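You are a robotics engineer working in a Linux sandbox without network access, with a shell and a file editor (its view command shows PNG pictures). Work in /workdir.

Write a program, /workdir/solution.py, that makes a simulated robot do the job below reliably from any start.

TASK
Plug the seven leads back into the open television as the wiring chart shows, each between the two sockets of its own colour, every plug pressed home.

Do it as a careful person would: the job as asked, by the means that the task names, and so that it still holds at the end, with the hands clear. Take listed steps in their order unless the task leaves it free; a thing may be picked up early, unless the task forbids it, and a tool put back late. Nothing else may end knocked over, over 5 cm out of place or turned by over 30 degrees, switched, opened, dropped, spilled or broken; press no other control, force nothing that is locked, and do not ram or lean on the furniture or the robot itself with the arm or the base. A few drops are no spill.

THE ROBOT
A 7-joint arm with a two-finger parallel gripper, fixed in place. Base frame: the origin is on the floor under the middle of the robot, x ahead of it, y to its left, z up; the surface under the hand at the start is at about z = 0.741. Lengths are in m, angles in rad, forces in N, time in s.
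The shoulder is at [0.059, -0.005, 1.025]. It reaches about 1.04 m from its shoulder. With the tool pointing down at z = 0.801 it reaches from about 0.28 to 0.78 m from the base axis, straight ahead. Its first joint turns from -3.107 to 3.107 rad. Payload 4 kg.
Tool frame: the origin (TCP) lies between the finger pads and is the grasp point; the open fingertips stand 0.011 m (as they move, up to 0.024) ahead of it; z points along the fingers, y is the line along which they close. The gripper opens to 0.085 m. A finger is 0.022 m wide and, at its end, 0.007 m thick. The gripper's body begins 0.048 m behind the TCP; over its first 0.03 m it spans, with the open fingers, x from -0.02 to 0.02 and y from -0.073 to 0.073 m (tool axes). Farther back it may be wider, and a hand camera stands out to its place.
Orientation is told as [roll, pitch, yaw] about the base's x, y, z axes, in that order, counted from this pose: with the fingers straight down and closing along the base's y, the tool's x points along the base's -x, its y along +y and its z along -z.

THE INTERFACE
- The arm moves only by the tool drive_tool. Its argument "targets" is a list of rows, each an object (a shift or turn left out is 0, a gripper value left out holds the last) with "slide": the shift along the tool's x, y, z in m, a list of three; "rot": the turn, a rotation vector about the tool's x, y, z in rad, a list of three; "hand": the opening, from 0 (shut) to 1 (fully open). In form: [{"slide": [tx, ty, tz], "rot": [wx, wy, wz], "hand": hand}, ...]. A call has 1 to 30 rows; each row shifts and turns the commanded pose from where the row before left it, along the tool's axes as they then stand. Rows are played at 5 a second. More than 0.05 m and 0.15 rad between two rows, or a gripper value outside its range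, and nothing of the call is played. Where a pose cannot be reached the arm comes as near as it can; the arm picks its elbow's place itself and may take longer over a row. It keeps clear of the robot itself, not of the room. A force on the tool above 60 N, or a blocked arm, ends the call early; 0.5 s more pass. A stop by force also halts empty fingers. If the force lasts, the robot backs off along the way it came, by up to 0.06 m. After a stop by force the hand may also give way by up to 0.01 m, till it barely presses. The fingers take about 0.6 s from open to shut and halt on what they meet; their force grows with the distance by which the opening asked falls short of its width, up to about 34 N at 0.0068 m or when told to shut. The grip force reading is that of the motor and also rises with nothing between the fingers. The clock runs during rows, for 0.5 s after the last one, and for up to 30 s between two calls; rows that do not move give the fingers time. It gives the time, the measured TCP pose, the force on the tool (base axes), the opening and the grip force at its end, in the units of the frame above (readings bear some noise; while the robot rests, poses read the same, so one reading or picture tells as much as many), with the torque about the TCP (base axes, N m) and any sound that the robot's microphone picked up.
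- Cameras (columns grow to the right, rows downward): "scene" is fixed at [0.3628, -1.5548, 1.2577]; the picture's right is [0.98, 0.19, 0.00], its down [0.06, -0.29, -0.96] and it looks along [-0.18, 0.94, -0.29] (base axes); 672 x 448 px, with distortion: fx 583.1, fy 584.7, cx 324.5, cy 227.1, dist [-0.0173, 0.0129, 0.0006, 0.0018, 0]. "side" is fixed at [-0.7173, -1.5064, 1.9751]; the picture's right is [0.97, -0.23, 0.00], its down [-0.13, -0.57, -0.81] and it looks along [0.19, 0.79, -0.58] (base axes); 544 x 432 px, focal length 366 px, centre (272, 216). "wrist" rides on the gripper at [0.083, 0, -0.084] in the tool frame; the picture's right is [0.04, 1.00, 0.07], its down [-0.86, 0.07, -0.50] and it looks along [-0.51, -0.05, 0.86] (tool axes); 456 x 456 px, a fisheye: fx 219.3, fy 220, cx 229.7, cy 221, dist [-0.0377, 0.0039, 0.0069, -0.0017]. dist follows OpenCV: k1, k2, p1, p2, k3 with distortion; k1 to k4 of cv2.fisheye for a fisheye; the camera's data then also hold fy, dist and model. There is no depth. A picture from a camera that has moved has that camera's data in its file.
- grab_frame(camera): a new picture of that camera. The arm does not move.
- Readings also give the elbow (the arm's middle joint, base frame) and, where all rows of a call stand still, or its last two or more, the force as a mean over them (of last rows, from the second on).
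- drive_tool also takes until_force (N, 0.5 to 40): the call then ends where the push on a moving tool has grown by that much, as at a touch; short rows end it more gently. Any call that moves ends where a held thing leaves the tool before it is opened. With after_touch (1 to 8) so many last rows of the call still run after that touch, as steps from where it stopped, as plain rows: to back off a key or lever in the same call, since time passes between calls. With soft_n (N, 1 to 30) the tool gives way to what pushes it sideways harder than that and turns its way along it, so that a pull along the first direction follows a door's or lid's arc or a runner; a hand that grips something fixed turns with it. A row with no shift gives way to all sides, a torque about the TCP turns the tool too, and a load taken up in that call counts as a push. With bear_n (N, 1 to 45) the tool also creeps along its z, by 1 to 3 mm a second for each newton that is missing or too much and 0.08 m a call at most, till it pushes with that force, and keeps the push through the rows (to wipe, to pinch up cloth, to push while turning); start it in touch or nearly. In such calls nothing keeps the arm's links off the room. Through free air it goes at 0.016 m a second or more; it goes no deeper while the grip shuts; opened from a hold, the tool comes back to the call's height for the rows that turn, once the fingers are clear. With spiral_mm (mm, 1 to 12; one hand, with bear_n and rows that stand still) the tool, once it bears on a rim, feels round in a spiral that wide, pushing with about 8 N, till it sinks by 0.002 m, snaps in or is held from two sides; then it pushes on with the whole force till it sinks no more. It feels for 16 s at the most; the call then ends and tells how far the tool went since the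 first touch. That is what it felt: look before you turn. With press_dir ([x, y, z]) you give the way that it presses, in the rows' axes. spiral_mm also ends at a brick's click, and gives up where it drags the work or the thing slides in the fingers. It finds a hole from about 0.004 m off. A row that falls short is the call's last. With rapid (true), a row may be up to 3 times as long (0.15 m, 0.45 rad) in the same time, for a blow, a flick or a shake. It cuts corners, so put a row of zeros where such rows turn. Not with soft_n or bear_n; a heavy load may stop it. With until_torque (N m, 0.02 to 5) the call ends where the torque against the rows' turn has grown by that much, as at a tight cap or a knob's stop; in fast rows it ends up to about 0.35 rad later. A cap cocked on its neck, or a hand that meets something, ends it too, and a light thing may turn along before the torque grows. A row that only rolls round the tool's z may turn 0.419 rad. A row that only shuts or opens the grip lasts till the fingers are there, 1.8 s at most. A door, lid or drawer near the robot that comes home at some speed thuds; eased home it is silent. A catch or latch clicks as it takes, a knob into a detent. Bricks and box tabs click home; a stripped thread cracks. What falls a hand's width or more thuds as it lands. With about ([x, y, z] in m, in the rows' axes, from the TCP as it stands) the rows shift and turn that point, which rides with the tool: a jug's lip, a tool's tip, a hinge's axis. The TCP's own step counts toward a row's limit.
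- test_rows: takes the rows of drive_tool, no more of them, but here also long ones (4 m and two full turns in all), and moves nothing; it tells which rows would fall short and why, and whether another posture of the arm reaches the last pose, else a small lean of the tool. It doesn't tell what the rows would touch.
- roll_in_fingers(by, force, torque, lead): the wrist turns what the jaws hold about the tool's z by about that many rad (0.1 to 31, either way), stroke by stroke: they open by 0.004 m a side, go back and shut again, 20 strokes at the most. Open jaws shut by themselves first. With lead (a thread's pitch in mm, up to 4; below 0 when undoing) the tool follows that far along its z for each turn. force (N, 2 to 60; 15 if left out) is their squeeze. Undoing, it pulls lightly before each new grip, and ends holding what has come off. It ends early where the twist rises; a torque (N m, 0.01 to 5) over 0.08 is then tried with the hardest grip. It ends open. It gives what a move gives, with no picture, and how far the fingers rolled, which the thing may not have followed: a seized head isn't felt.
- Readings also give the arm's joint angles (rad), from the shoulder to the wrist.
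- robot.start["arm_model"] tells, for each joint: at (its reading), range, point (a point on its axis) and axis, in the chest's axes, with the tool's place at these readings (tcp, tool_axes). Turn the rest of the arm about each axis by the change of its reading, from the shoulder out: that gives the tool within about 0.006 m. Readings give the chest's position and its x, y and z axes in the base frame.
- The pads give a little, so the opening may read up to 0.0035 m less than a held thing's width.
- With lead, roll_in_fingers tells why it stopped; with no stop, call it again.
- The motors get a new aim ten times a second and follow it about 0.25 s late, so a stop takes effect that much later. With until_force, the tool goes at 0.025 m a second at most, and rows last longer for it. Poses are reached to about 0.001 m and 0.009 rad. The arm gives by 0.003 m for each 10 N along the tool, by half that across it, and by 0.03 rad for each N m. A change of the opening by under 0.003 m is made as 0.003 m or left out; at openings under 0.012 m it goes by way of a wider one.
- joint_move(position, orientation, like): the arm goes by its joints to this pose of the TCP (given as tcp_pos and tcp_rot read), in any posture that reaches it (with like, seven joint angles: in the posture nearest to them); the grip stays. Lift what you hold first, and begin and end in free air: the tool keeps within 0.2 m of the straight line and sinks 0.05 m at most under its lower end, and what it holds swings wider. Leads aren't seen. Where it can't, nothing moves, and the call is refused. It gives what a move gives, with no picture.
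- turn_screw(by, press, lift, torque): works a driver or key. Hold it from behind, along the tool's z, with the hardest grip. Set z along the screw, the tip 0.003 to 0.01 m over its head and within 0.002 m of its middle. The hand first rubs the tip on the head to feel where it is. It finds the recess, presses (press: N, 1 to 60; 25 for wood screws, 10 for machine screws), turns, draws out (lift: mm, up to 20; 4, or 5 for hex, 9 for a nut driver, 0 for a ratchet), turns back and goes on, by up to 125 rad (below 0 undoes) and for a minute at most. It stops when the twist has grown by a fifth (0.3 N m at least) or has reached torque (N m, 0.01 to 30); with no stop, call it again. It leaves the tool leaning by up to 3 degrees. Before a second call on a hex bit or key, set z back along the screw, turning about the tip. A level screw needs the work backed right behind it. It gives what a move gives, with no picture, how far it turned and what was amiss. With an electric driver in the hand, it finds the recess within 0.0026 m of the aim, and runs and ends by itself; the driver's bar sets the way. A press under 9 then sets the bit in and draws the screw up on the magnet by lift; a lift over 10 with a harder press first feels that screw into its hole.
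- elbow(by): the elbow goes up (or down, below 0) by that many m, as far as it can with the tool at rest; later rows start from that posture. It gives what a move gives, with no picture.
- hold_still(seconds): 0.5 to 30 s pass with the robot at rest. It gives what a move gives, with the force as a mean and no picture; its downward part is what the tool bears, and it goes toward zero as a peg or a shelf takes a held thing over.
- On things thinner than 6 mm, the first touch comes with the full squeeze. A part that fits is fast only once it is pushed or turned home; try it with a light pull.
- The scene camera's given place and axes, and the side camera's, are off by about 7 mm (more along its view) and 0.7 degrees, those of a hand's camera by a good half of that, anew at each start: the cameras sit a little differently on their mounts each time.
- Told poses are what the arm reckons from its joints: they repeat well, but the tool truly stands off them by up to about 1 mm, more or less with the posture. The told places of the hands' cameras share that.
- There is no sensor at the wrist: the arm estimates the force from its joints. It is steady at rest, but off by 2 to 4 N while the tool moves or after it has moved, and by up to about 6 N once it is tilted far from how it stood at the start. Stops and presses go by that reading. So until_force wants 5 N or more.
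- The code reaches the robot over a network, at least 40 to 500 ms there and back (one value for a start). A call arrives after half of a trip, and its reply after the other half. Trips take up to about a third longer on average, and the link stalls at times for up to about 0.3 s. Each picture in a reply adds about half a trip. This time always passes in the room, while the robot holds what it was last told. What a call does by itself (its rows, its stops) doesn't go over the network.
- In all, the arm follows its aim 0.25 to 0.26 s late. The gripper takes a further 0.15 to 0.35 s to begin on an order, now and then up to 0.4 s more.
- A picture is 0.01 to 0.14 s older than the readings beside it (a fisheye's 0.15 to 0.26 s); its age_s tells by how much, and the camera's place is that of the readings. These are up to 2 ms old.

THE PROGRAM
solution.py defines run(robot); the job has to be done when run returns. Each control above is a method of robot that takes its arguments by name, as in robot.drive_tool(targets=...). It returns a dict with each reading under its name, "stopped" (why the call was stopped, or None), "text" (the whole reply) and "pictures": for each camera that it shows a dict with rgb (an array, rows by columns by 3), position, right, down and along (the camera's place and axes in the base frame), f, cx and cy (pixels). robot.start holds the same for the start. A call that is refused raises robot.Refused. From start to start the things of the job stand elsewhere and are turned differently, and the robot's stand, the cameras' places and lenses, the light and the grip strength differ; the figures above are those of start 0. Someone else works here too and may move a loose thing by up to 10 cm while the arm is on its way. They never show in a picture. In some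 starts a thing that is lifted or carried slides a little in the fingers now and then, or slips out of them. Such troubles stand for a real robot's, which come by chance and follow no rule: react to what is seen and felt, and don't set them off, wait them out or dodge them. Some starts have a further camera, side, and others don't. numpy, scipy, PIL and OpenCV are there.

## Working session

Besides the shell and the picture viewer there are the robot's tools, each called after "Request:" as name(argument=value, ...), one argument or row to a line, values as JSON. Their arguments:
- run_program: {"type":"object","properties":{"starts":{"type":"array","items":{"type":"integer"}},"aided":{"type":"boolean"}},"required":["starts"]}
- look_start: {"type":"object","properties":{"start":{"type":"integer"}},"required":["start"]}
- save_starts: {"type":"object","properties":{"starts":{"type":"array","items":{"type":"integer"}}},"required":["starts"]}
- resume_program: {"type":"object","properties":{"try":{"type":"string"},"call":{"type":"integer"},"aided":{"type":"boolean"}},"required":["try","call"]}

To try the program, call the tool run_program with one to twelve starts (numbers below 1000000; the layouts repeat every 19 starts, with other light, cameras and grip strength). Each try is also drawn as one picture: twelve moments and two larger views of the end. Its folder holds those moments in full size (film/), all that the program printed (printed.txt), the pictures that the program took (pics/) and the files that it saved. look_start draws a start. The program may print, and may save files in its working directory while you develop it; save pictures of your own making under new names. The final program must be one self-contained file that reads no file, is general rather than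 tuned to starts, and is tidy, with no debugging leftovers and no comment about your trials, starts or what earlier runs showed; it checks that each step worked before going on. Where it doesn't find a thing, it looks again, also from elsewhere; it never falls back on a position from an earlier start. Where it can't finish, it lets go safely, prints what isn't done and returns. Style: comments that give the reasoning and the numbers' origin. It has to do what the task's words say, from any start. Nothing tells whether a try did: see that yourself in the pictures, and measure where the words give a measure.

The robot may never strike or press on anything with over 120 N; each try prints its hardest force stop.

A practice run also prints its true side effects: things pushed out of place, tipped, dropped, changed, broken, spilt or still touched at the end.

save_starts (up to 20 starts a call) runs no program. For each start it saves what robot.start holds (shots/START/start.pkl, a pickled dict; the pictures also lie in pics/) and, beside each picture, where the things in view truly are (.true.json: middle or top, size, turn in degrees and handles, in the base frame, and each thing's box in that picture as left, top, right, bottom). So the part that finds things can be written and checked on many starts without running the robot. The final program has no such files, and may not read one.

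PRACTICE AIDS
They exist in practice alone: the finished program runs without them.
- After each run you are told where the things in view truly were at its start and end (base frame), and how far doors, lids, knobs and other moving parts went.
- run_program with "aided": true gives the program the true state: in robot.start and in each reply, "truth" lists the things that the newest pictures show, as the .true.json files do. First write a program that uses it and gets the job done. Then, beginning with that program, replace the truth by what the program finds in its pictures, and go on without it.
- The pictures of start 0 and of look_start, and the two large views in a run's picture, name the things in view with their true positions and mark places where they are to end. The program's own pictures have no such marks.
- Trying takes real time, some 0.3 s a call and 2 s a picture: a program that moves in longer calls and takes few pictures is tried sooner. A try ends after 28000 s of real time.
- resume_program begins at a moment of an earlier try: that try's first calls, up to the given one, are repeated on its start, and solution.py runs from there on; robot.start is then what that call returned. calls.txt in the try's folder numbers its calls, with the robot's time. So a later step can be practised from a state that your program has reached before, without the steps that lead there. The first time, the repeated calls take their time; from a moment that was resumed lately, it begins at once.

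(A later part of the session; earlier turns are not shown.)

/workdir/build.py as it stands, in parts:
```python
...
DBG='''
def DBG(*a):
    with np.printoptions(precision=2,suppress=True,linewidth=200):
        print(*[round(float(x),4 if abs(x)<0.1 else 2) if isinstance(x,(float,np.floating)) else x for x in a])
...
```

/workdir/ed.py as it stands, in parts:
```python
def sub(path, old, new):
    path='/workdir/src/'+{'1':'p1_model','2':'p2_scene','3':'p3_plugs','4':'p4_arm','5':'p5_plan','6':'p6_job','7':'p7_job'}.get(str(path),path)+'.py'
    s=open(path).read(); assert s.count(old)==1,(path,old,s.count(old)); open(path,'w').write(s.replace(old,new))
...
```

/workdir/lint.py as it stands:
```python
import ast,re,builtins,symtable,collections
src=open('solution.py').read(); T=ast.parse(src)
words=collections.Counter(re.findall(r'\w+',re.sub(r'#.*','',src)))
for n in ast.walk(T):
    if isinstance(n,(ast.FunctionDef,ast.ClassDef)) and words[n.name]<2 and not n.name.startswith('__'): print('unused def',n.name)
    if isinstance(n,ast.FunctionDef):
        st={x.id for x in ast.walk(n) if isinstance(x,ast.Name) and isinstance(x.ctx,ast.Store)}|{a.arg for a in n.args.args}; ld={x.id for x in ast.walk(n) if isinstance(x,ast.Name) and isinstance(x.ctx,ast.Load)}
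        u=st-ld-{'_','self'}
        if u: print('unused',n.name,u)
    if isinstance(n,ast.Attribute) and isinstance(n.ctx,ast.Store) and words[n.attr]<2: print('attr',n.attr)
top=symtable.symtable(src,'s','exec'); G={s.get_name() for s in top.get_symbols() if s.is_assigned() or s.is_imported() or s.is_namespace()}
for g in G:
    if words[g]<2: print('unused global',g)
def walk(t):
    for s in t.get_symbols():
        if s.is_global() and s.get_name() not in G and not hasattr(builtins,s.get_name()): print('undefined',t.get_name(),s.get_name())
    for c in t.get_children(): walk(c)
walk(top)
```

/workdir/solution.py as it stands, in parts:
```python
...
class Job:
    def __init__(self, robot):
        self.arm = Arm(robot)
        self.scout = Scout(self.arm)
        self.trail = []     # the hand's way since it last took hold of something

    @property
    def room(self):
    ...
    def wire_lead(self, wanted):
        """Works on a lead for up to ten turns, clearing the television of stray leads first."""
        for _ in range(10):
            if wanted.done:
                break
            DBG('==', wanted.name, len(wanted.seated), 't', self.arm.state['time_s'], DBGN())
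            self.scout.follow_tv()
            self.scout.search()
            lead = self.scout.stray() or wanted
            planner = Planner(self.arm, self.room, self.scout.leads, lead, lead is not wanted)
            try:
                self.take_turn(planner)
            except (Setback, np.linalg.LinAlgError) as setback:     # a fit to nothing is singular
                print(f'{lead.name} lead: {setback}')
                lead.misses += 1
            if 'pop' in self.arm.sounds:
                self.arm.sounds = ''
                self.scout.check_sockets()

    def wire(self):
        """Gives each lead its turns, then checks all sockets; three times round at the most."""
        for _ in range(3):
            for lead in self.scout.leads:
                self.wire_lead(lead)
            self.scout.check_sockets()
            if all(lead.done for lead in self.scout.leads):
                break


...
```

```bash
cd /workdir && export OMP_NUM_THREADS=1 OPENBLAS_NUM_THREADS=1 && python3 - <<'E'
from ed import *
sub(7,'''        self.trail = []     # the hand's way since it last took hold of something
''','''        self.trail = []         # the hand's way since it last took hold of something
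        self.turns_left = 42    # three for each plug; beyond that, more turns only add tangles
''')
sub(7,'''            if wanted.done:
                break
            DBG('==',''','''            if wanted.done or not self.turns_left:
                break
            self.turns_left -= 1
            DBG('==',''')
sub(7,'''            if all(lead.done for lead in self.scout.leads):
                break
''','''            if all(lead.done for lead in self.scout.leads) or not self.turns_left:
                break
''')
E
python3 build.py final; python3 lint.py; awk 'length>100' solution.py; grep -c DBG solution.py; wc solution.py; cat src/p1_model.py src/p4_arm.py
```

```text
unused def run
unused global run
0
  2552  16184 125369 solution.py
"""Plugs seven leads into an open television, each between the two sockets of its colour.

All seeing is done with the wrist camera: the fixed ones are too far off for a 12 mm plug.

1. Survey. The television is found by its boards. Its slots then serve to calibrate the camera,
   and its sockets' colours give the wiring. The chart and the leads are located.
2. Take. A plug is looked at from close by and taken from behind. As it lies flat and has to go in
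   upright, the hand slants against it. A planner picks the grasp, the socket and the arm's posture.
3. Carry. With a lead's first plug, the cord is laid out so that the second will be easy to take.
   A plug that cannot be plugged in from where it lies is first laid down somewhere better.
4. Press. The plug is seen once more in the fingers, feels for the slot, and is pressed with up to
   about 50 N until it is heard to snap.
5. Check. At the end no slot may be left showing. A step that fails makes the hand put down what
   it holds, and the lead has another turn.

Lengths are in metres, angles in radians and forces in newtons, unless they are marked otherwise.
"""
import collections
import contextlib
import copy
import functools
import itertools

import cv2
import numpy as np
from scipy.linalg import block_diag
from scipy.optimize import least_squares, linear_sum_assignment
from scipy.spatial.transform import Rotation

MM = 1e-3
UP = np.array([0.0, 0.0, 1.0])


# ---------------------------------------------------------------------------
# Poses
# ---------------------------------------------------------------------------

def unit(v):
    return v / (np.linalg.norm(v, axis=-1, keepdims=True) + 1e-12)


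def turn(rotvec):
    return Rotation.from_rotvec(rotvec).as_matrix()


def rotvec(R):
    return Rotation.from_matrix(R).as_rotvec()


def shortest_turn(a, b):
    """The turn that takes the unit vector a to b."""
    return turn(unit(np.cross(a, b)) * np.arccos(np.clip(np.dot(a, b), -1, 1)))


def heading(angle):
    return np.array([np.cos(angle), np.sin(angle), 0.0])


def azimuth(v):
    return np.arctan2(v[1], v[0])


def wrap(angle):
    return (angle + np.pi) % (2 * np.pi) - np.pi


class Pose:
    """A rigid frame: origin p, and its axes as the columns of R."""

    def __init__(self, p, R):
        self.p, self.R = np.array(p, float), np.array(R, float)

    def out(self, points):
        return np.asarray(points) @ self.R.T + self.p

    def into(self, points):
        return (np.asarray(points) - self.p) @ self.R

    def __mul__(self, other):
        return Pose(self.out(other.p), self.R @ other.R)

    def inverse(self):
        return Pose(-self.p @ self.R, self.R.T)

    def shifted(self, by):
        return Pose(self.p + by, self.R)

    def nudged(self, x):
        """Shifted by x[:3] and turned by x[3:], both in its own axes."""
        return self * Pose(x[:3], turn(x[3:6]))

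    def gap(self, other):
        """Distance and angle to another pose."""
        return np.linalg.norm(self.p - other.p), np.linalg.norm(rotvec(self.R.T @ other.R))

    def toward(self, other, share):
        return Pose(self.p + share * (other.p - self.p),
                    self.R @ turn(share * rotvec(self.R.T @ other.R)))


# The interface counts roll, pitch and yaw from this tool orientation.
TOOL_AT_ZERO = np.diag([-1.0, 1.0, -1.0])


def tool_axes(rpy):
    return Rotation.from_euler('xyz', rpy).as_matrix() @ TOOL_AT_ZERO


def tool_rpy(R):
    return Rotation.from_matrix(R @ TOOL_AT_ZERO).as_euler('xyz')


# ---------------------------------------------------------------------------
# Shapes of the things, triangulated from wrist pictures. Where they stand is
# found anew in every run.
# ---------------------------------------------------------------------------

# Television frame: origin in the middle, level with the socket tops, x toward the chart,
# y to the left. Every socket's slot runs along y.
BENCH_Z = -40.5 * MM
SOCKETS = MM * np.array([
    (-75, -193, 0), (30, -155, 0), (-98, -45, 0), (-25, -105, 0), (-98, 35, 0), (-25, -48, 0),
    (30, 62, 0), (30, -48, 0), (112, -10, 0), (58, -100, 0), (112, 85, 0), (50, 152, 0),
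    (-98, 192, 0), (-12, 152, 0)])
# Sockets are filled from the middle outward, so that no lead is laid out across a finished one.
SOCKET_TURNS = np.repeat([6, 1, 0, 2, 3, 4, 5], 2)
SOCKET_HALF, TV_HALF = MM * np.array([(10.5, 12.0), (135, 218)])

# Rough colours: they only name the sockets, whose true shades then tell the leads apart.
COLOURS = {
    'white': (200, 200, 200), 'yellow': (200, 170, 40), 'green': (35, 110, 50),
    'red': (165, 35, 35), 'blue': (30, 65, 150), 'pink': (205, 130, 165), 'brown': (95, 60, 35)}

# The television's other parts as boxes: x from, x to, y from, y to, top (mm), rough colour.
DARK, STEEL, BOARD, ORANGE = (45, 45, 50), (170, 175, 185), (45, 105, 60), (175, 110, 55)
TV_PARTS = [
    (-135, 135, -218, 218, -15, DARK), (-127, 127, -211, 211, -15, STEEL),      # case, back plate
    (-47, 82, -175, -26, -11, BOARD), (-43, 77, 40, 175, -11, ORANGE),          # main, power board
    (97, 127, -139, 60, -11, BOARD), (-120, -50, -209, -179, -11, BOARD),       # panel, key board
    (-117, -78, -154, -72, -2, DARK), (-117, -78, 64, 146, -2, DARK),           # speakers
    (-39, -20, -165, -140, -2, STEEL), (1, 25, -115, -88, -3, DARK),            # tuner, heat sink
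    (-34, -11, 97, 119, 2, DARK), (9, 34, 93, 121, 3, DARK),                    # coil, transformer
    (54, 68, 93, 120, 2, STEEL), (-28, -18, 48, 73, 1, STEEL),                  # sink, capacitors
    (63, 73, -143, -133, 1, STEEL), (63, 73, -55, -45, 1, STEEL)]               # capacitors

# The chart leans back at 60 degrees and shows the television at 0.905 of its size, the
# drawing's middle 0.139 m up the slope. Chart frame: x up the slope from the lower edge.
CHART_SLOPE = np.radians(60)
CHART_HEIGHT, CHART_HALF_WIDTH = 0.31, 0.22
CHART_SCALE, CHART_MIDDLE = 0.905, 0.139

# Plug frame: origin in the middle of the body, x toward the metal tip, y across its width,
# z across its thickness. The tip is 8 or 12 mm wide; a black boot leads into the cord.
BODY_HALF = MM * np.array([10.0, 9.0, 6.0])
TIP_LENGTH, BOOT_LENGTH = 8 * MM, 4 * MM
# The cords from boot to boot: a typical one, and each by its colour.
CORD_LENGTH, CORD_RADIUS = 0.22, 2 * MM
CORD_LENGTHS = {'white': 0.236, 'yellow': 0.216, 'green': 0.234, 'red': 0.233, 'blue': 0.228,
                'pink': 0.213, 'brown': 0.217}


def attitude(yaw, pitch, roll=0.0):
    """A plug's axes; a pitch above 0 puts its tip down."""
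    return Rotation.from_euler('ZYX', (yaw, pitch, roll)).as_matrix()


def fingertip(opening):
    """How far the fingertips stand ahead of the TCP: they swing on 57 mm links."""
    return -0.032 + np.sqrt(0.0571 ** 2 - (opening / 2 - 0.0049) ** 2)


def hand_boxes(opening):
    """The hand as boxes (low corner, high corner) in the tool frame, the two pads first."""
    g, tip = opening / 2, fingertip(opening)
    finger = [((-0.011, g, tip - 0.038), (0.011, g + 0.0075, tip)),                  # pad
              ((-0.0135, g + 0.002, tip - 0.05), (0.0135, g + 0.018, tip - 0.02)),   # its carrier
              ((-0.0195, g, tip - 0.068), (0.0195, g + 0.033, tip - 0.039)),         # finger joints
              ((-0.0195, 0.006, -0.09), (0.0195, max(0.063, g + 0.033), tip - 0.066))]  # links
    boxes = []
    for low, high in finger:
        boxes += [(low, high), ((low[0], -high[1], low[2]), (high[0], -low[1], high[2]))]
    return np.array(boxes + [
        ((-0.03, -0.04, -0.08), (0.03, 0.04, -0.063)),           # palm
        ((-0.04, -0.043, -0.16), (0.04, 0.043, -0.08)),          # body
        ((-0.056, -0.02, -0.113), (-0.03, 0.02, -0.08)),         # box on the back
        ((0.03, -0.02, -0.116), (0.1, 0.02, -0.08)),             # camera and bracket
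        ((0.03, -0.045, -0.16), (0.084, 0.045, -0.131))])        # module on the wrist


def box_surface(low, high, step):
    """Points at most a step apart all over a box."""
    ticks = [np.linspace(a, b, int(np.ceil((b - a) / step)) + 1) for a, b in zip(low, high)]
    points = np.stack(np.meshgrid(*ticks, indexing='ij'), -1).reshape(-1, 3)
    return points[(np.isclose(points, low) | np.isclose(points, high)).any(1)]


def plane_grid(half_x, half_y, step):
    """Points of the plane z = 0, rows along x and columns along y, centred on the origin."""
    nx, ny = int(round(half_x / step)), int(round(half_y / step))
    x, y = np.mgrid[-nx:nx + 1, -ny:ny + 1] * step
    return np.stack([x, y, 0 * x], -1)


def tv_boxes():
    """All of the television as boxes (low corner, high corner) in its own frame."""
    boxes = [((x0 * MM, y0 * MM, BENCH_Z), (x1 * MM, y1 * MM, top * MM))
             for x0, x1, y0, y1, top, _ in TV_PARTS]
    boxes += [((*(s[:2] - SOCKET_HALF), BENCH_Z), (*(s[:2] + SOCKET_HALF), 0)) for s in SOCKETS]
    return np.array(boxes)


TV_BOXES = tv_boxes()


def tilted(tv):
    """Whether the television leans by more than the arm's reckoning errs: it lies on a cord."""
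    return np.hypot(*tv.R[2, :2]) > 0.0045


def ground_height(points, tv):
    """Height of the bench or the television under points, all in the television's frame."""
    slope = tv.R[2, :2] * tilted(tv)
    height = BENCH_Z - points[..., :2] @ slope - np.abs(slope) @ TV_HALF
    for low, high in TV_BOXES:
        over = ((points[..., :2] >= low[:2]) & (points[..., :2] <= high[:2])).all(-1)
        height = np.where(over, np.maximum(height, high[2]), height)
    return height


# ---------------------------------------------------------------------------
# The arm
# ---------------------------------------------------------------------------

# Every joint mid-range: the hand points down from well above the bench, its camera ahead.
NEUTRAL = [0.0, 0.1, 0.0, 1.6, 0.0, 1.3, 0.0]
# With less bend than this, a small move of the hand swings the elbow far.
STRAIGHT_ELBOW = 0.25


class Setback(Exception):
    """A step did not work out."""


def in_steps(path, shift, angle):
    """The poses after the first along a path, at most a shift and an angle apart."""
    steps = []
    for a, b in zip(path, path[1:]):
        distance, turned = a.gap(b)
        n = int(np.ceil(max(distance / shift, turned / angle, 1e-6)))
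        steps += [a.toward(b, (i + 1) / n) for i in range(n)]
    return steps


def as_rows(poses):
    steps = [a.inverse() * b for a, b in zip(poses, poses[1:])]
    return [{'slide': step.p.tolist(), 'rot': rotvec(step.R).tolist()} for step in steps]


class Kinematics:
    """The told arm model, worked for many postures at once."""

    def __init__(self, start):
        model = start['arm_model']
        chest = Pose(start['chest position'], np.array(start['chest axes']).T)
        self.at = np.array(model['at'])
        self.low, self.high = np.array(model['range']).T
        self.points = chest.out(model['point'])
        self.axes = unit(np.array(model['axis']) @ chest.R.T)
        self.tool = chest * Pose(model['tcp'], np.array(model['tool_axes']).T)
        self.skew = np.cross(np.eye(3), self.axes[:, None])     # for Rodrigues' formula
        self.skew_twice = self.skew @ self.skew

    def spans(self, pose):
        """Whether the elbow can bend as a hand pose needs: a quick first test of reach."""
        shoulder, elbow, wrist = self.points[1::2]
        upper, lower, span = np.linalg.norm(
            [elbow - shoulder, wrist - elbow, pose.out(self.tool.into(wrist)) - shoulder], axis=1)
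        cosine = (span ** 2 - upper ** 2 - lower ** 2) / (2 * upper * lower)
        return np.cos(self.high[3] - 0.08) < cosine < np.cos(STRAIGHT_ELBOW + 0.08)

    def forward(self, q):
        """Tool place and axes, and a point on each joint's axis with its direction."""
        angle = (q - self.at)[..., None, None]
        spins = np.eye(3) + np.sin(angle) * self.skew + (1 - np.cos(angle)) * self.skew_twice
        R, point = np.tile(np.eye(3), (len(q), 1, 1)), np.tile(self.points[0], (len(q), 1))
        points, axes = [], []
        for j, link in enumerate(np.diff(np.vstack([self.points, self.tool.p]), axis=0)):
            points.append(point)
            axes.append(R @ self.axes[j])
            R = R @ spins[:, j]
            point = point + R @ link
        return point, R @ self.tool.R, np.stack(points, 1), np.stack(axes, 1)

    def step(self, q, pose):
        """One least-motion step toward a pose; also how far off it was before (m)."""
        p, R, points, axes = self.forward(q)
        lever = 0.3         # the hand's length, to weigh turns against shifts
        error = np.hstack([pose.p - p, lever * rotvec(pose.R @ R.transpose(0, 2, 1))])
        J = np.concatenate([np.cross(axes, p[:, None] - points), lever * axes], -1)
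        dq = (J @ np.linalg.solve(J.transpose(0, 2, 1) @ J + 1e-5 * np.eye(6), error[..., None]))
        dq = dq[..., 0] / np.maximum(np.abs(dq).max(1) / 0.5, 1)
        return q + dq, np.linalg.norm(error, axis=1)

    def postures(self, pose):
        """A spread of postures that reach a pose."""
        q = np.random.default_rng(0).uniform(self.low, self.high, (60, 7)) * 0.8
        q[:, 0], q[:, 1] = azimuth(pose.p) + 0.5 * q[:, 0], 0.6 * np.abs(q[:, 1])
        for _ in range(25):
            q, off = self.step(q, pose)
            q = np.clip(q, self.low + 0.05, self.high - 0.05)
        return q[off < MM]

    def margins(self, q, path, room):
        """For each starting posture, the least room (rad) that is left along a path.

        The arm follows rows by least joint motion, so where it ends up can be foreseen, except
        close to a straight wrist. Below 0 the path fails. 1 cm off an obstacle counts 0.1 rad.
        """
        margin = np.full(len(q), 0.5)
        for pose in in_steps(path, 0.03, 0.1):
            if not (margin > -0.05).any():
                break
            before, (q, _) = q, self.step(q, pose)
            points = self.forward(q)[2]
            margin = np.min([margin, (q - self.low).min(1), (self.high - q).min(1),
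                             0.5 - np.abs(q - before).max(1), 0.1 + 0.5 * np.abs(q[:, 5]),
                             q[:, 3] - STRAIGHT_ELBOW, 10 * room.arm_clearance(points, pose)], 0)
        return margin


class Arm:
    """Moves the robot and keeps its last readings."""

    def __init__(self, robot):
        self.robot, self.state = robot, robot.start
        self.kinematics = Kinematics(robot.start)
        self.mount = np.zeros(6)    # how far the wrist camera sits off its told place
        self.sounds = ''            # what has been heard lately

    @property
    def pose(self):
        return Pose(self.state['tcp_pos'], tool_axes(self.state['tcp_rot']))

    @property
    def joints(self):
        return np.array(self.state['joint angles'])

    @property
    def opening(self):
        return self.state['grip_width']

    @property
    def holds(self):
        # Shut pads read nothing when they are empty, and 2 mm on a cord.
        return self.opening > MM

    @property
    def force(self):
        return np.array(self.state['ft_force'])

    def drive(self, rows, **options):
        """Plays rows; False if something stopped them."""
        try:
            self.state = self.robot.drive_tool(targets=rows, **options)
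        except self.robot.Refused as refusal:
            raise Setback(f'a move was refused ({refusal})') from refusal
        self.sounds += str(self.state.get('heard') or '')
        return not self.state['stopped']

    def follow(self, path, pace=1.0, guard=None):
        """Goes through poses in straight lines; False if stopped, as by 'guard' newtons more."""
        steps = in_steps([self.pose] + path, 0.045 * pace, 0.14 * pace)     # within a row's limits
        rows = as_rows([self.pose] + steps)
        options = {'until_force': guard} if guard else {}
        if not all(self.drive(rows[i:i + 30], **options) for i in range(0, len(rows), 30)):
            return False
        # A row out of reach falls short without a word.
        distance, angle = self.pose.gap(path[-1])
        return distance < 0.015 and angle < 0.06

    def grip(self, opening):
        self.drive([{'hand': min(opening / 0.085, 1.0)}, {}])

    def look(self):
        # A fisheye picture is up to 0.26 s old, so the hand has to stand that long first.
        self.drive([{}])
        picture = self.robot.grab_frame(camera='wrist')['pictures']['wrist']
        return View(picture, self.pose, self.opening, self.mount)

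    def margin_from_here(self, path, room):
        return self.kinematics.margins(self.joints[None], [self.pose] + path, room)[0]

    def postures_for(self, path, room):
        """(margin, posture) for starting a path from above: roomy and near ones first."""
        above = room.above(path[0])
        q = self.kinematics.postures(above)
        if not len(q):
            return []
        margins = self.kinematics.margins(q, [above] + path, room)
        merit = np.minimum(margins, 0.35) * (1 - 0.08 * np.abs(q - self.joints).max(1))
        return [(margins[k], q[k]) for k in np.argsort(-merit) if margins[k] > 0]

    def move_joints(self, pose, posture):
        """Goes by the joints to a pose, in a posture like the given one; False if refused."""
        try:
            self.state = self.robot.joint_move(
                position=pose.p.tolist(), orientation=tool_rpy(pose.R).tolist(), like=list(posture))
        except self.robot.Refused:
            DBG('   refused', posture)
            return False
        return True

    def change_posture(self, posture, room):
        """Goes by the joints to a posture, unless the hand would sweep the cords or the chart."""
        p, R = self.kinematics.forward(np.linspace(self.joints, posture, 12))[:2]
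        swing = list(map(Pose, p, R))
        aloft = room.raised(self.pose).gap(self.pose)[0] < 0.06
        return aloft and room.passable(swing) and self.move_joints(swing[-1], posture)

    def get_ready(self, path, room):
        """Takes the empty hand to a path's start, in a posture that can follow all of it."""
        def direct():
            way = room.way(self.pose, path[0])
            clear = room.passable([self.pose] + way)
            return self.margin_from_here(way + path, room) if clear else -1, way

        margin, way = direct()
        if margin < 0.15:
            better = [q for m, q in self.postures_for(path, room) if m > 1.3 * margin]
            DBG('   posture', margin, len(better))
            if better:
                self.rise(room)
                if not any(self.change_posture(q, room) for q in better[:6]):
                    self.change_posture(NEUTRAL, room)
                    self.change_posture(better[0], room)
                margin, way = direct()
        # The arm has a joint to spare, with which it gets round a limit that it only grazes.
        return margin > -0.05 and self.follow(way)

    def rise(self, room):
        """Goes up to travelling height, or as far as the joints allow."""
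        for share, top in itertools.product((1, 0.6, 0.3), (room.above, room.raised)):
            up = self.pose.toward(top(self.pose), share)
            if self.margin_from_here([up], room) > 0 and room.passable([self.pose, up]):
                return self.follow([up])
        # Left to itself the arm comes as near as it can, and its spare joint may get it there.
        up = room.raised(self.pose)
        return room.passable([self.pose, up]) and self.follow([up], 0.5, 15)
```

```bash
cd /workdir && export OMP_NUM_THREADS=1 OPENBLAS_NUM_THREADS=1 && timeout 500 python3 t28.py 22 red brown 2>&1 | tail -8; cp -r src src_v6
```

```text
    push [ 3.9  -0.    1.96] [-20.01  -0.    -0.05] False
    push [ 8.01 -0.    1.96] [-15.39  -0.    -0.04] True
   tv shift None None
   posture -0.11 33
   posture 0.0 19
   posture -0.039 31
   posture 0.13 28
slots {}
```

Request:
run_program(
  starts=[100,101,102,103,104,105,106,107,108,109,110,111],
  aided=false,
)

```text
start 100: the program ran to its end; ended at 1856 s after 997 calls; force stops 0; side effects: none; picture: runs/021_start100/film.png
truly, at the start (base frame, m): brown lead middle [0.568, 0.212, 0.735]; brown plug middle [0.446, 0.245, 0.74], turned -105.0 degrees; brown plug middle [0.689, 0.178, 0.737], turned -106.0 degrees; pink lead middle [0.6, 0.36, 0.734]; pink plug middle [0.479, 0.334, 0.737], turned -77.0 degrees; pink plug middle [0.721, 0.388, 0.737], turned -77.0 degrees; red lead middle [0.488, 0.251, 0.734]; red plug middle [0.354, 0.26, 0.737], turned -93.0 degrees; red plug middle [0.621, 0.245, 0.737], turned -93.0 degrees; blue lead middle [0.558, -0.439, 0.734]; blue plug middle [0.431, -0.473, 0.737], turned -74.0 degrees; blue plug middle [0.683, -0.403, 0.737], turned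 -74.0 degrees; green lead middle [0.505, 0.386, 0.734]; green plug middle [0.372, 0.376, 0.737], turned -85.0 degrees; green plug middle [0.638, 0.399, 0.737], turned -85.0 degrees; yellow lead middle [0.545, -0.324, 0.734]
truly, at the end (base frame, m): brown lead middle [0.477, 0.183, 0.816]; brown plug middle [0.491, 0.131, 0.778], turned -97.0 degrees; brown plug middle [0.41, 0.18, 0.778], turned -98.0 degrees; pink lead middle [0.576, 0.104, 0.83]; pink plug middle [0.605, 0.05, 0.778], turned -97.0 degrees; pink plug middle [0.552, 0.123, 0.777], turned -98.0 degrees; red lead middle [0.494, -0.007, 0.832]; red plug middle [0.508, -0.073, 0.778], turned 81.0 degrees; red plug middle [0.521, 0.035, 0.778], turned -97.0 degrees; blue lead middle [0.554, -0.111, 0.821]; blue plug middle [0.594, -0.046, 0.778], turned 85.0 degrees; blue plug middle [0.529, -0.128, 0.778], turned -95.0 degrees; green lead middle [0.443, 0.01, 0.817]; green plug middle [0.391, 0.024, 0.778], turned 80.0 degrees; green plug middle [0.453, -0.066, 0.778], turned -97.0 degrees; yellow lead middle [0.429, -0.061, 0.824]
red lead: its plug is not where it was expected
red lead: it is not to be seen
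All seven leads are plugged in.

start 101: the program ran to its end; ended at 2040 s after 988 calls; force stops 0; side effects: none; picture: runs/021_start101/film.png
truly, at the start (base frame, m): brown lead middle [0.458, 0.172, 0.741]; brown plug middle [0.334, 0.194, 0.744], turned -100.0 degrees; brown plug middle [0.582, 0.152, 0.744], turned -100.0 degrees; pink lead middle [0.544, 0.243, 0.742]; pink plug middle [0.429, 0.29, 0.744], turned -112.0 degrees; pink plug middle [0.659, 0.197, 0.744], turned -112.0 degrees; red lead middle [0.574, 0.212, 0.741]; red plug middle [0.443, 0.189, 0.744], turned -79.0 degrees; red plug middle [0.705, 0.238, 0.744], turned -79.0 degrees; blue lead middle [0.365, -0.505, 0.741]; blue plug middle [0.241, -0.463, 0.744], turned -108.0 degrees; blue plug middle [0.49, -0.545, 0.744], turned -108.0 degrees; green lead middle [0.474, 0.297, 0.741]; green plug middle [0.342, 0.319, 0.744], turned -99.0 degrees; green plug middle [0.607, 0.277, 0.744], turned -99.0 degrees; yellow lead middle [0.433, -0.36, 0.741]
truly, at the end (base frame, m): brown lead middle [0.372, 0.075, 0.832]; brown plug middle [0.36, 0.109, 0.784], turned 79.0 degrees; brown plug middle [0.437, 0.052, 0.784], turned -100.0 degrees; pink lead middle [0.523, 0.017, 0.834]; pink plug middle [0.498, 0.04, 0.784], turned 78.0 degrees; pink plug middle [0.545, -0.038, 0.784], turned 81.0 degrees; red lead middle [0.427, -0.116, 0.819]; red plug middle [0.439, -0.152, 0.784], turned 79.0 degrees; red plug middle [0.46, -0.045, 0.784], turned -100.0 degrees; blue lead middle [0.516, -0.174, 0.82]; blue plug middle [0.456, -0.209, 0.784], turned 77.0 degrees; blue plug middle [0.527, -0.131, 0.784], turned 78.0 degrees; green lead middle [0.379, -0.063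, 0.816]; green plug middle [0.33, -0.046, 0.784], turned 76.0 degrees; green plug middle [0.385, -0.14, 0.784], turned -101.0 degrees; yellow lead middle [0.363, -0.13, 0.812]
brown lead: the pads did not close flat on its plug
All seven leads are plugged in.

start 102: the program ran to its end; ended at 2039 s after 1131 calls; force stops 0; side effects: none; picture: runs/021_start102/film.png
truly, at the start (base frame, m): brown lead middle [0.454, 0.188, 0.743]; brown plug middle [0.329, 0.205, 0.746], turned -97.0 degrees; brown plug middle [0.579, 0.174, 0.746], turned -97.0 degrees; pink lead middle [0.52, 0.292, 0.743]; pink plug middle [0.409, 0.347, 0.746], turned -115.0 degrees; pink plug middle [0.633, 0.24, 0.746], turned -115.0 degrees; red lead middle [0.452, 0.246, 0.743]; red plug middle [0.321, 0.274, 0.746], turned -102.0 degrees; red plug middle [0.583, 0.22, 0.746], turned -102.0 degrees; blue lead middle [0.282, -0.469, 0.743]; blue plug middle [0.151, -0.483, 0.746], turned -83.0 degrees; blue plug middle [0.412, -0.452, 0.746], turned -83.0 degrees; green lead middle [0.477, 0.352, 0.743]; green plug middle [0.35, 0.394, 0.746], turned -108.0 degrees; green plug middle [0.605, 0.313, 0.746], turned -108.0 degrees; yellow lead middle [0.445, -0.339, 0.743]
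truly, at the end (base frame, m): brown lead middle [0.345, 0.104, 0.836]; brown plug middle [0.335, 0.142, 0.786], turned 74.0 degrees; brown plug middle [0.406, 0.078, 0.786], turned -106.0 degrees; pink lead middle [0.478, 0.04, 0.834]; pink plug middle [0.505, -0.021, 0.786], turned 73.0 degrees; pink plug middle [0.465, 0.061, 0.786], turned -108.0 degrees; red lead middle [0.396, -0.072, 0.852]; red plug middle [0.387, -0.125, 0.786], turned 71.0 degrees; red plug middle [0.42, -0.019, 0.786], turned -105.0 degrees; blue lead middle [0.463, -0.153, 0.821]; blue plug middle [0.399, -0.183, 0.786], turned 71.0 degrees; blue plug middle [0.477, -0.112, 0.786], turned 72.0 degrees; green lead middle [0.337, -0.05, 0.829]; green plug middle [0.289, -0.008, 0.787], turned 71.0 degrees; green plug middle [0.335, -0.108, 0.787], turned -107.0 degrees; yellow lead middle [0.276, -0.098, 0.802]
yellow lead: its plug did not snap in
yellow lead: the fingers closed on nothing
yellow lead: the fingers closed on nothing
All seven leads are plugged in.

start 103: the program ran to its end; ended at 1587 s after 798 calls; force stops 0; side effects: none; picture: runs/021_start103/film.png
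truly, at the start (base frame, m): brown lead middle [0.374, 0.324, 0.753]; brown plug middle [0.249, 0.308, 0.756], turned -82.0 degrees; brown plug middle [0.498, 0.342, 0.756], turned -82.0 degrees; pink lead middle [0.351, 0.419, 0.753]; pink plug middle [0.231, 0.389, 0.756], turned -76.0 degrees; pink plug middle [0.472, 0.45, 0.756], turned -76.0 degrees; red lead middle [0.455, 0.423, 0.753]; red plug middle [0.327, 0.385, 0.756], turned -73.0 degrees; red plug middle [0.582, 0.464, 0.756], turned -73.0 degrees; blue lead middle [0.617, -0.273, 0.753]; blue plug middle [0.502, -0.335, 0.756], turned -61.0 degrees; blue plug middle [0.73, -0.207, 0.756], turned -59.0 degrees; green lead middle [0.418, 0.484, 0.753]; green plug middle [0.286, 0.46, 0.756], turned -79.0 degrees; green plug middle [0.549, 0.512, 0.756], turned -79.0 degrees; yellow lead middle [0.606, -0.172, 0.753]
truly, at the end (base frame, m): brown lead middle [0.326, 0.182, 0.844]; brown plug middle [0.389, 0.199, 0.796], turned 111.0 degrees; brown plug middle [0.295, 0.208, 0.796], turned -70.0 degrees; pink lead middle [0.494, 0.19, 0.858]; pink plug middle [0.447, 0.22, 0.796], turned -72.0 degrees; pink plug middle [0.529, 0.178, 0.796], turned -71.0 degrees; red lead middle [0.455, 0.088, 0.846]; red plug middle [0.496, 0.026, 0.796], turned 108.0 degrees; red plug middle [0.459, 0.129, 0.796], turned -69.0 degrees; blue lead middle [0.541, 0.028, 0.857]; blue plug middle [0.561, 0.088, 0.796], turned -70.0 degrees; blue plug middle [0.54, -0.014, 0.796], turned -68.0 degrees; green lead middle [0.4, 0.069, 0.838]; green plug middle [0.348, 0.06, 0.796], turned 107.0 degrees; green plug middle [0.444, 0.007, 0.797], turned -70.0 degrees; yellow lead middle [0.411, -0.005, 0.841]
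All seven leads are plugged in.

start 104: the program ran to its end; ended at 2204 s after 1135 calls; force stops 0; side effects: none; picture: runs/021_start104/film.png
truly, at the start (base frame, m): brown lead middle [0.59, 0.213, 0.75]; brown plug middle [0.464, 0.224, 0.753], turned -95.0 degrees; brown plug middle [0.715, 0.204, 0.753], turned -95.0 degrees; pink lead middle [0.525, 0.29, 0.75]; pink plug middle [0.4, 0.291, 0.753], turned -90.0 degrees; pink plug middle [0.649, 0.29, 0.753], turned -90.0 degrees; red lead middle [0.629, 0.274, 0.75]; red plug middle [0.495, 0.28, 0.755], turned -92.0 degrees; red plug middle [0.762, 0.267, 0.753], turned -93.0 degrees; blue lead middle [0.519, -0.45, 0.75]; blue plug middle [0.392, -0.418, 0.753], turned -103.0 degrees; blue plug middle [0.647, -0.479, 0.753], turned -103.0 degrees; green lead middle [0.63, 0.336, 0.75]; green plug middle [0.497, 0.332, 0.753], turned -88.0 degrees; green plug middle [0.764, 0.343, 0.753], turned -88.0 degrees; yellow lead middle [0.628, -0.302, 0.75]
truly, at the end (base frame, m): brown lead middle [0.473, 0.104, 0.855]; brown plug middle [0.441, 0.132, 0.793], turned -92.0 degrees; brown plug middle [0.527, 0.091, 0.793], turned -92.0 degrees; pink lead middle [0.624, 0.046, 0.854]; pink plug middle [0.651, 0.023, 0.793], turned 89.0 degrees; pink plug middle [0.589, 0.091, 0.793], turned 88.0 degrees; red lead middle [0.611, -0.058, 0.823]; red plug middle [0.568, -0.109, 0.793], turned -90.0 degrees; red plug middle [0.568, 0.001, 0.793], turned 89.0 degrees; blue lead middle [0.605, -0.121, 0.829]; blue plug middle [0.649, -0.071, 0.793], turned -91.0 degrees; blue plug middle [0.595, -0.161, 0.793], turned 88.0 degrees; green lead middle [0.457, -0.065, 0.849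]; green plug middle [0.44, -0.024, 0.793], turned 92.0 degrees; green plug middle [0.512, -0.109, 0.793], turned -90.0 degrees; yellow lead middle [0.467, -0.146, 0.857]
blue lead: its plug slipped in the fingers
blue lead: the fingers closed on nothing
All seven leads are plugged in.

start 105: the program ran to its end; ended at 1899 s after 1041 calls; force stops 0; side effects: none; picture: runs/021_start105/film.png
truly, at the start (base frame, m): brown lead middle [0.448, 0.239, 0.742]; brown plug middle [0.322, 0.233, 0.745], turned -87.0 degrees; brown plug middle [0.574, 0.247, 0.745], turned -87.0 degrees; pink lead middle [0.549, 0.367, 0.742]; pink plug middle [0.431, 0.328, 0.745], turned -71.0 degrees; pink plug middle [0.666, 0.408, 0.745], turned -71.0 degrees; red lead middle [0.536, 0.274, 0.742]; red plug middle [0.404, 0.254, 0.745], turned -81.0 degrees; red plug middle [0.668, 0.296, 0.745], turned -81.0 degrees; blue lead middle [0.488, -0.406, 0.742]; blue plug middle [0.357, -0.409, 0.745], turned -88.0 degrees; blue plug middle [0.619, -0.4, 0.745], turned -88.0 degrees; green lead middle [0.544, 0.438, 0.742]; green plug middle [0.411, 0.424, 0.745], turned -83.0 degrees; green plug middle [0.676, 0.456, 0.745], turned -83.0 degrees; yellow lead middle [0.526, -0.298, 0.742]
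truly, at the end (base frame, m): brown lead middle [0.356, 0.107, 0.834]; brown plug middle [0.421, 0.112, 0.785], turned 100.0 degrees; brown plug middle [0.33, 0.138, 0.785], turned -79.0 degrees; pink lead middle [0.507, 0.106, 0.833]; pink plug middle [0.555, 0.067, 0.785], turned 98.0 degrees; pink plug middle [0.482, 0.123, 0.785], turned -81.0 degrees; red lead middle [0.469, -0.039, 0.84]; red plug middle [0.495, -0.077, 0.786], turned 99.0 degrees; red plug middle [0.478, 0.03, 0.785], turned -79.0 degrees; blue lead middle [0.545, -0.098, 0.832]; blue plug middle [0.57, -0.027, 0.785], turned 101.0 degrees; blue plug middle [0.532, -0.125, 0.785], turned -79.0 degrees; green lead middle [0.413, -0.018, 0.82]; green plug middle [0.356, -0.017, 0.785], turned 96.0 degrees; green plug middle [0.441, -0.087, 0.785], turned -82.0 degrees; yellow lead middle [0.415, -0.088, 0.83]
brown lead: its plug slipped in the fingers
All seven leads are plugged in.

start 106: the program ran to its end; ended at 2113 s after 1014 calls; force stops 0; side effects: none; picture: runs/021_start106/film.png
truly, at the start (base frame, m): brown lead middle [0.499, 0.324, 0.735]; brown plug middle [0.373, 0.331, 0.738], turned -93.0 degrees; brown plug middle [0.625, 0.319, 0.738], turned -93.0 degrees; pink lead middle [0.434, 0.41, 0.736]; pink plug middle [0.311, 0.39, 0.738], turned -80.0 degrees; pink plug middle [0.556, 0.43, 0.74], turned -81.0 degrees; red lead middle [0.527, 0.395, 0.736]; red plug middle [0.394, 0.404, 0.742], turned -94.0 degrees; red plug middle [0.661, 0.388, 0.738], turned -94.0 degrees; blue lead middle [0.499, -0.354, 0.735]; blue plug middle [0.371, -0.384, 0.738], turned -77.0 degrees; blue plug middle [0.626, -0.323, 0.738], turned -77.0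 degrees; green lead middle [0.508, 0.441, 0.735]; green plug middle [0.374, 0.452, 0.738], turned -94.0 degrees; green plug middle [0.641, 0.434, 0.738], turned -94.0 degrees; yellow lead middle [0.643, -0.177, 0.735]
truly, at the end (base frame, m): brown lead middle [0.493, 0.237, 0.832]; brown plug middle [0.517, 0.207, 0.778], turned -86.0 degrees; brown plug middle [0.429, 0.242, 0.778], turned 93.0 degrees; pink lead middle [0.605, 0.186, 0.84]; pink plug middle [0.645, 0.148, 0.778], turned -87.0 degrees; pink plug middle [0.579, 0.211, 0.779], turned -88.0 degrees; red lead middle [0.549, 0.052, 0.829]; red plug middle [0.565, 0.119, 0.779], turned -88.0 degrees; red plug middle [0.571, 0.011, 0.779], turned -86.0 degrees; blue lead middle [0.617, -0.002, 0.838]; blue plug middle [0.651, 0.053, 0.778], turned -86.0 degrees; blue plug middle [0.603, -0.04, 0.778], turned -85.0 degrees; green lead middle [0.462, 0.049, 0.838]; green plug middle [0.439, 0.085, 0.779], turned 96.0 degrees; green plug middle [0.517, 0.006, 0.778], turned -86.0 degrees; yellow lead middle [0.46, -0.039, 0.829]
yellow lead: the fingers closed on nothing
yellow lead: the fingers closed on nothing
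yellow lead: the fingers closed on nothing
All seven leads are plugged in.

start 107: the program ran to its end; ended at 2023 s after 1020 calls; force stops 0; side effects: none; picture: runs/021_start107/film.png
truly, at the start (base frame, m): brown lead middle [0.359, 0.277, 0.745]; brown plug middle [0.236, 0.249, 0.748], turned -77.0 degrees; brown plug middle [0.481, 0.306, 0.748], turned -77.0 degrees; pink lead middle [0.408, 0.38, 0.745]; pink plug middle [0.291, 0.338, 0.748], turned -70.0 degrees; pink plug middle [0.524, 0.423, 0.748], turned -70.0 degrees; red lead middle [0.405, 0.304, 0.745]; red plug middle [0.275, 0.275, 0.748], turned -77.0 degrees; red plug middle [0.535, 0.336, 0.748], turned -77.0 degrees; blue lead middle [0.615, -0.348, 0.745]; blue plug middle [0.485, -0.332, 0.748], turned -96.0 degrees; blue plug middle [0.746, -0.36, 0.748], turned -96.0 degrees; green lead middle [0.46, 0.456, 0.745]; green plug middle [0.328, 0.438, 0.748], turned -82.0 degrees; green plug middle [0.593, 0.476, 0.748], turned -82.0 degrees; yellow lead middle [0.622, -0.202, 0.745]
truly, at the end (base frame, m): brown lead middle [0.311, 0.141, 0.838]; brown plug middle [0.374, 0.159, 0.788], turned 111.0 degrees; brown plug middle [0.279, 0.167, 0.788], turned -69.0 degrees; pink lead middle [0.46, 0.172, 0.845]; pink plug middle [0.513, 0.138, 0.788], turned 110.0 degrees; pink plug middle [0.432, 0.18, 0.788], turned -70.0 degrees; red lead middle [0.441, 0.045, 0.84]; red plug middle [0.482, -0.015, 0.788], turned 108.0 degrees; red plug middle [0.444, 0.088, 0.788], turned -69.0 degrees; blue lead middle [0.531, -0.018, 0.849]; blue plug middle [0.546, 0.049, 0.788], turned 112.0 degrees; blue plug middle [0.526, -0.054, 0.788], turned -68.0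 degrees; green lead middle [0.392, -0.029, 0.83]; green plug middle [0.43, -0.034, 0.788], turned 110.0 degrees; green plug middle [0.333, 0.019, 0.788], turned -67.0 degrees; yellow lead middle [0.413, -0.082, 0.849]
green lead: the arm did not get over its plug
green lead: the arm did not get over its plug
green lead: the arm did not get over its plug
green lead: the arm did not get over its plug
green lead: the fingers closed on nothing
All seven leads are plugged in.

start 108: the program ran to its end; ended at 2519 s after 1090 calls; force stops 0; side effects: none; picture: runs/021_start108/film.png
truly, at the start (base frame, m): brown lead middle [0.582, 0.124, 0.747]; brown plug middle [0.456, 0.133, 0.75], turned -94.0 degrees; brown plug middle [0.708, 0.117, 0.75], turned -94.0 degrees; pink lead middle [0.728, 0.217, 0.747]; pink plug middle [0.604, 0.218, 0.75], turned -90.0 degrees; pink plug middle [0.852, 0.218, 0.75], turned -90.0 degrees; red lead middle [0.678, 0.163, 0.747]; red plug middle [0.545, 0.151, 0.75], turned -82.0 degrees; red plug middle [0.811, 0.177, 0.75], turned -84.0 degrees; blue lead middle [0.616, -0.467, 0.747]; blue plug middle [0.49, -0.432, 0.75], turned -108.0 degrees; blue plug middle [0.745, -0.479, 0.75], turned -88.0 degrees; green lead middle [0.734, 0.145, 0.747]; green plug middle [0.6, 0.144, 0.75], turned -88.0 degrees; yellow lead middle [0.55, -0.453, 0.749]; yellow plug middle [0.431, -0.495, 0.75], turned -71.0 degrees
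truly, at the end (base frame, m): brown lead middle [0.579, 0.052, 0.843]; brown plug middle [0.516, 0.068, 0.791], turned -97.0 degrees; brown plug middle [0.596, 0.017, 0.79], turned 83.0 degrees; pink lead middle [0.687, -0.041, 0.85]; pink plug middle [0.711, -0.065, 0.79], turned 83.0 degrees; pink plug middle [0.657, 0.01, 0.79], turned 81.0 degrees; red lead middle [0.633, -0.136, 0.806]; red plug middle [0.613, -0.187, 0.79], turned -98.0 degrees; red plug middle [0.627, -0.077, 0.79], turned 81.0 degrees; blue lead middle [0.684, -0.204, 0.807]; blue plug middle [0.699, -0.159, 0.79], turned -97.0 degrees; blue plug middle [0.634, -0.242, 0.79], turned 85.0 degrees; green lead middle [0.515, -0.143, 0.814]; green plug middle [0.496, -0.088, 0.79], turned 86.0 degrees; green plug middle [0.558, -0.18, 0.79], turned 86.0 degrees; yellow lead middle [0.511, -0.193, 0.853]
green lead: the pads did not close flat on its plug
green lead: the fingers closed on nothing
green lead: its plug sits badly in the fingers
All seven leads are plugged in.

start 109: the program ran to its end; ended at 1591 s after 873 calls; force stops 0; side effects: none; picture: runs/021_start109/film.png
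truly, at the start (base frame, m): brown lead middle [0.558, 0.301, 0.746]; brown plug middle [0.433, 0.287, 0.751], turned -83.0 degrees; brown plug middle [0.683, 0.315, 0.749], turned -84.0 degrees; pink lead middle [0.576, 0.388, 0.746]; pink plug middle [0.452, 0.382, 0.749], turned -87.0 degrees; pink plug middle [0.7, 0.396, 0.749], turned -87.0 degrees; red lead middle [0.488, 0.307, 0.746]; red plug middle [0.359, 0.276, 0.749], turned -76.0 degrees; red plug middle [0.617, 0.341, 0.749], turned -76.0 degrees; blue lead middle [0.601, -0.384, 0.746]; blue plug middle [0.481, -0.436, 0.749], turned -66.0 degrees; blue plug middle [0.72, -0.329, 0.749], turned -66.0 degrees; green lead middle [0.526, 0.446, 0.746]; green plug middle [0.393, 0.453, 0.749], turned -92.0 degrees; green plug middle [0.66, 0.442, 0.749], turned -92.0 degrees; yellow lead middle [0.557, -0.242, 0.746]
truly, at the end (base frame, m): brown lead middle [0.501, 0.202, 0.843]; brown plug middle [0.439, 0.211, 0.789], turned -89.0 degrees; brown plug middle [0.525, 0.171, 0.789], turned 91.0 degrees; pink lead middle [0.612, 0.146, 0.851]; pink plug middle [0.649, 0.105, 0.789], turned -90.0 degrees; pink plug middle [0.587, 0.171, 0.789], turned -91.0 degrees; red lead middle [0.549, 0.015, 0.844]; red plug middle [0.567, 0.081, 0.789], turned -88.0 degrees; red plug middle [0.567, -0.028, 0.789], turned -89.0 degrees; blue lead middle [0.612, -0.043, 0.85]; blue plug middle [0.649, 0.009, 0.789], turned -90.0 degrees; blue plug middle [0.595, -0.081, 0.789], turned -89.0 degrees; green lead middle [0.467, 0.04, 0.813]; green plug middle [0.439, 0.054, 0.789], turned 89.0 degrees; green plug middle [0.512, -0.029, 0.789], turned -92.0 degrees; yellow lead middle [0.466, -0.049, 0.852]
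green lead: its plug sits badly in the fingers
All seven leads are plugged in.

start 110: the program ran to its end; ended at 1973 s after 928 calls; force stops 0; side effects: none; picture: runs/021_start110/film.png
truly, at the start (base frame, m): brown lead middle [0.488, 0.18, 0.738]; brown plug middle [0.362, 0.181, 0.74], turned -91.0 degrees; brown plug middle [0.614, 0.184, 0.742], turned -89.0 degrees; pink lead middle [0.558, 0.268, 0.737]; pink plug middle [0.434, 0.266, 0.74], turned -88.0 degrees; pink plug middle [0.683, 0.272, 0.74], turned -88.0 degrees; red lead middle [0.552, 0.184, 0.737]; red plug middle [0.419, 0.198, 0.74], turned -96.0 degrees; red plug middle [0.685, 0.171, 0.74], turned -96.0 degrees; blue lead middle [0.605, -0.472, 0.737]; blue plug middle [0.474, -0.481, 0.74], turned -85.0 degrees; blue plug middle [0.735, -0.46, 0.74], turned -85.0 degrees; green lead middle [0.641, 0.303, 0.737]; green plug middle [0.518, 0.357, 0.74], turned -114.0 degrees; green plug middle [0.763, 0.25, 0.74], turned -115.0 degrees; yellow lead middle [0.549, -0.351, 0.737]
truly, at the end (base frame, m): brown lead middle [0.48, 0.058, 0.803]; brown plug middle [0.516, 0.045, 0.78], turned -97.0 degrees; brown plug middle [0.436, 0.097, 0.78], turned 82.0 degrees; pink lead middle [0.597, 0.007, 0.84]; pink plug middle [0.628, -0.04, 0.78], turned -98.0 degrees; pink plug middle [0.577, 0.036, 0.78], turned -100.0 degrees; red lead middle [0.521, -0.119, 0.833]; red plug middle [0.544, -0.051, 0.78], turned -99.0 degrees; red plug middle [0.528, -0.159, 0.78], turned -98.0 degrees; blue lead middle [0.569, -0.177, 0.841]; blue plug middle [0.614, -0.134, 0.78], turned -98.0 degrees; blue plug middle [0.548, -0.215, 0.78], turned -98.0 degrees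; green lead middle [0.423, -0.109, 0.841]; green plug middle [0.413, -0.058, 0.78], turned 84.0 degrees; green plug middle [0.473, -0.151, 0.78], turned -100.0 degrees; yellow lead middle [0.427, -0.165, 0.843]
All seven leads are plugged in.

start 111: the program ran to its end; ended at 2355 s after 1166 calls; force stops 0; side effects: none; picture: runs/021_start111/film.png
truly, at the start (base frame, m): brown lead middle [0.432, 0.095, 0.741]; brown plug middle [0.31, 0.126, 0.744], turned -104.0 degrees; brown plug middle [0.554, 0.067, 0.744], turned -104.0 degrees; pink lead middle [0.41, 0.167, 0.741]; pink plug middle [0.286, 0.172, 0.744], turned -92.0 degrees; pink plug middle [0.534, 0.162, 0.744], turned -94.0 degrees; red lead middle [0.512, 0.162, 0.743]; red plug middle [0.393, 0.217, 0.744], turned -124.0 degrees; red plug middle [0.641, 0.133, 0.744], turned -98.0 degrees; blue lead middle [0.371, -0.55, 0.742]; blue plug middle [0.25, -0.5, 0.746], turned -112.0 degrees; blue plug middle [0.493, -0.599, 0.744], turned -113.0 degrees; green lead middle [0.494, 0.24, 0.741]; green plug middle [0.36, 0.244, 0.744], turned -91.0 degrees; green plug middle [0.628, 0.239, 0.744], turned -91.0 degrees; yellow lead middle [0.316, -0.433, 0.741]
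truly, at the end (base frame, m): brown lead middle [0.319, -0.027, 0.832]; brown plug middle [0.384, -0.027, 0.784], turned 95.0 degrees; brown plug middle [0.296, 0.009, 0.784], turned -87.0 degrees; pink lead middle [0.472, -0.043, 0.839]; pink plug middle [0.446, -0.024, 0.785], turned 91.0 degrees; pink plug middle [0.512, -0.088, 0.784], turned 93.0 degrees; red lead middle [0.417, -0.194, 0.824]; red plug middle [0.436, -0.225, 0.785], turned 93.0 degrees; red plug middle [0.431, -0.116, 0.785], turned -87.0 degrees; blue lead middle [0.487, -0.234, 0.85]; blue plug middle [0.516, -0.184, 0.786], turned -87.0 degrees; blue plug middle [0.467, -0.275, 0.785], turned -87.0 degrees; green lead middle [0.317, -0.2, 0.828]; green plug middle [0.304, -0.148, 0.784], turned 96.0 degrees; green plug middle [0.381, -0.228, 0.785], turned -87.0 degrees; yellow lead middle [0.351, -0.227, 0.828]
blue lead: the pads did not close flat on its plug
All seven leads are plugged in.
```

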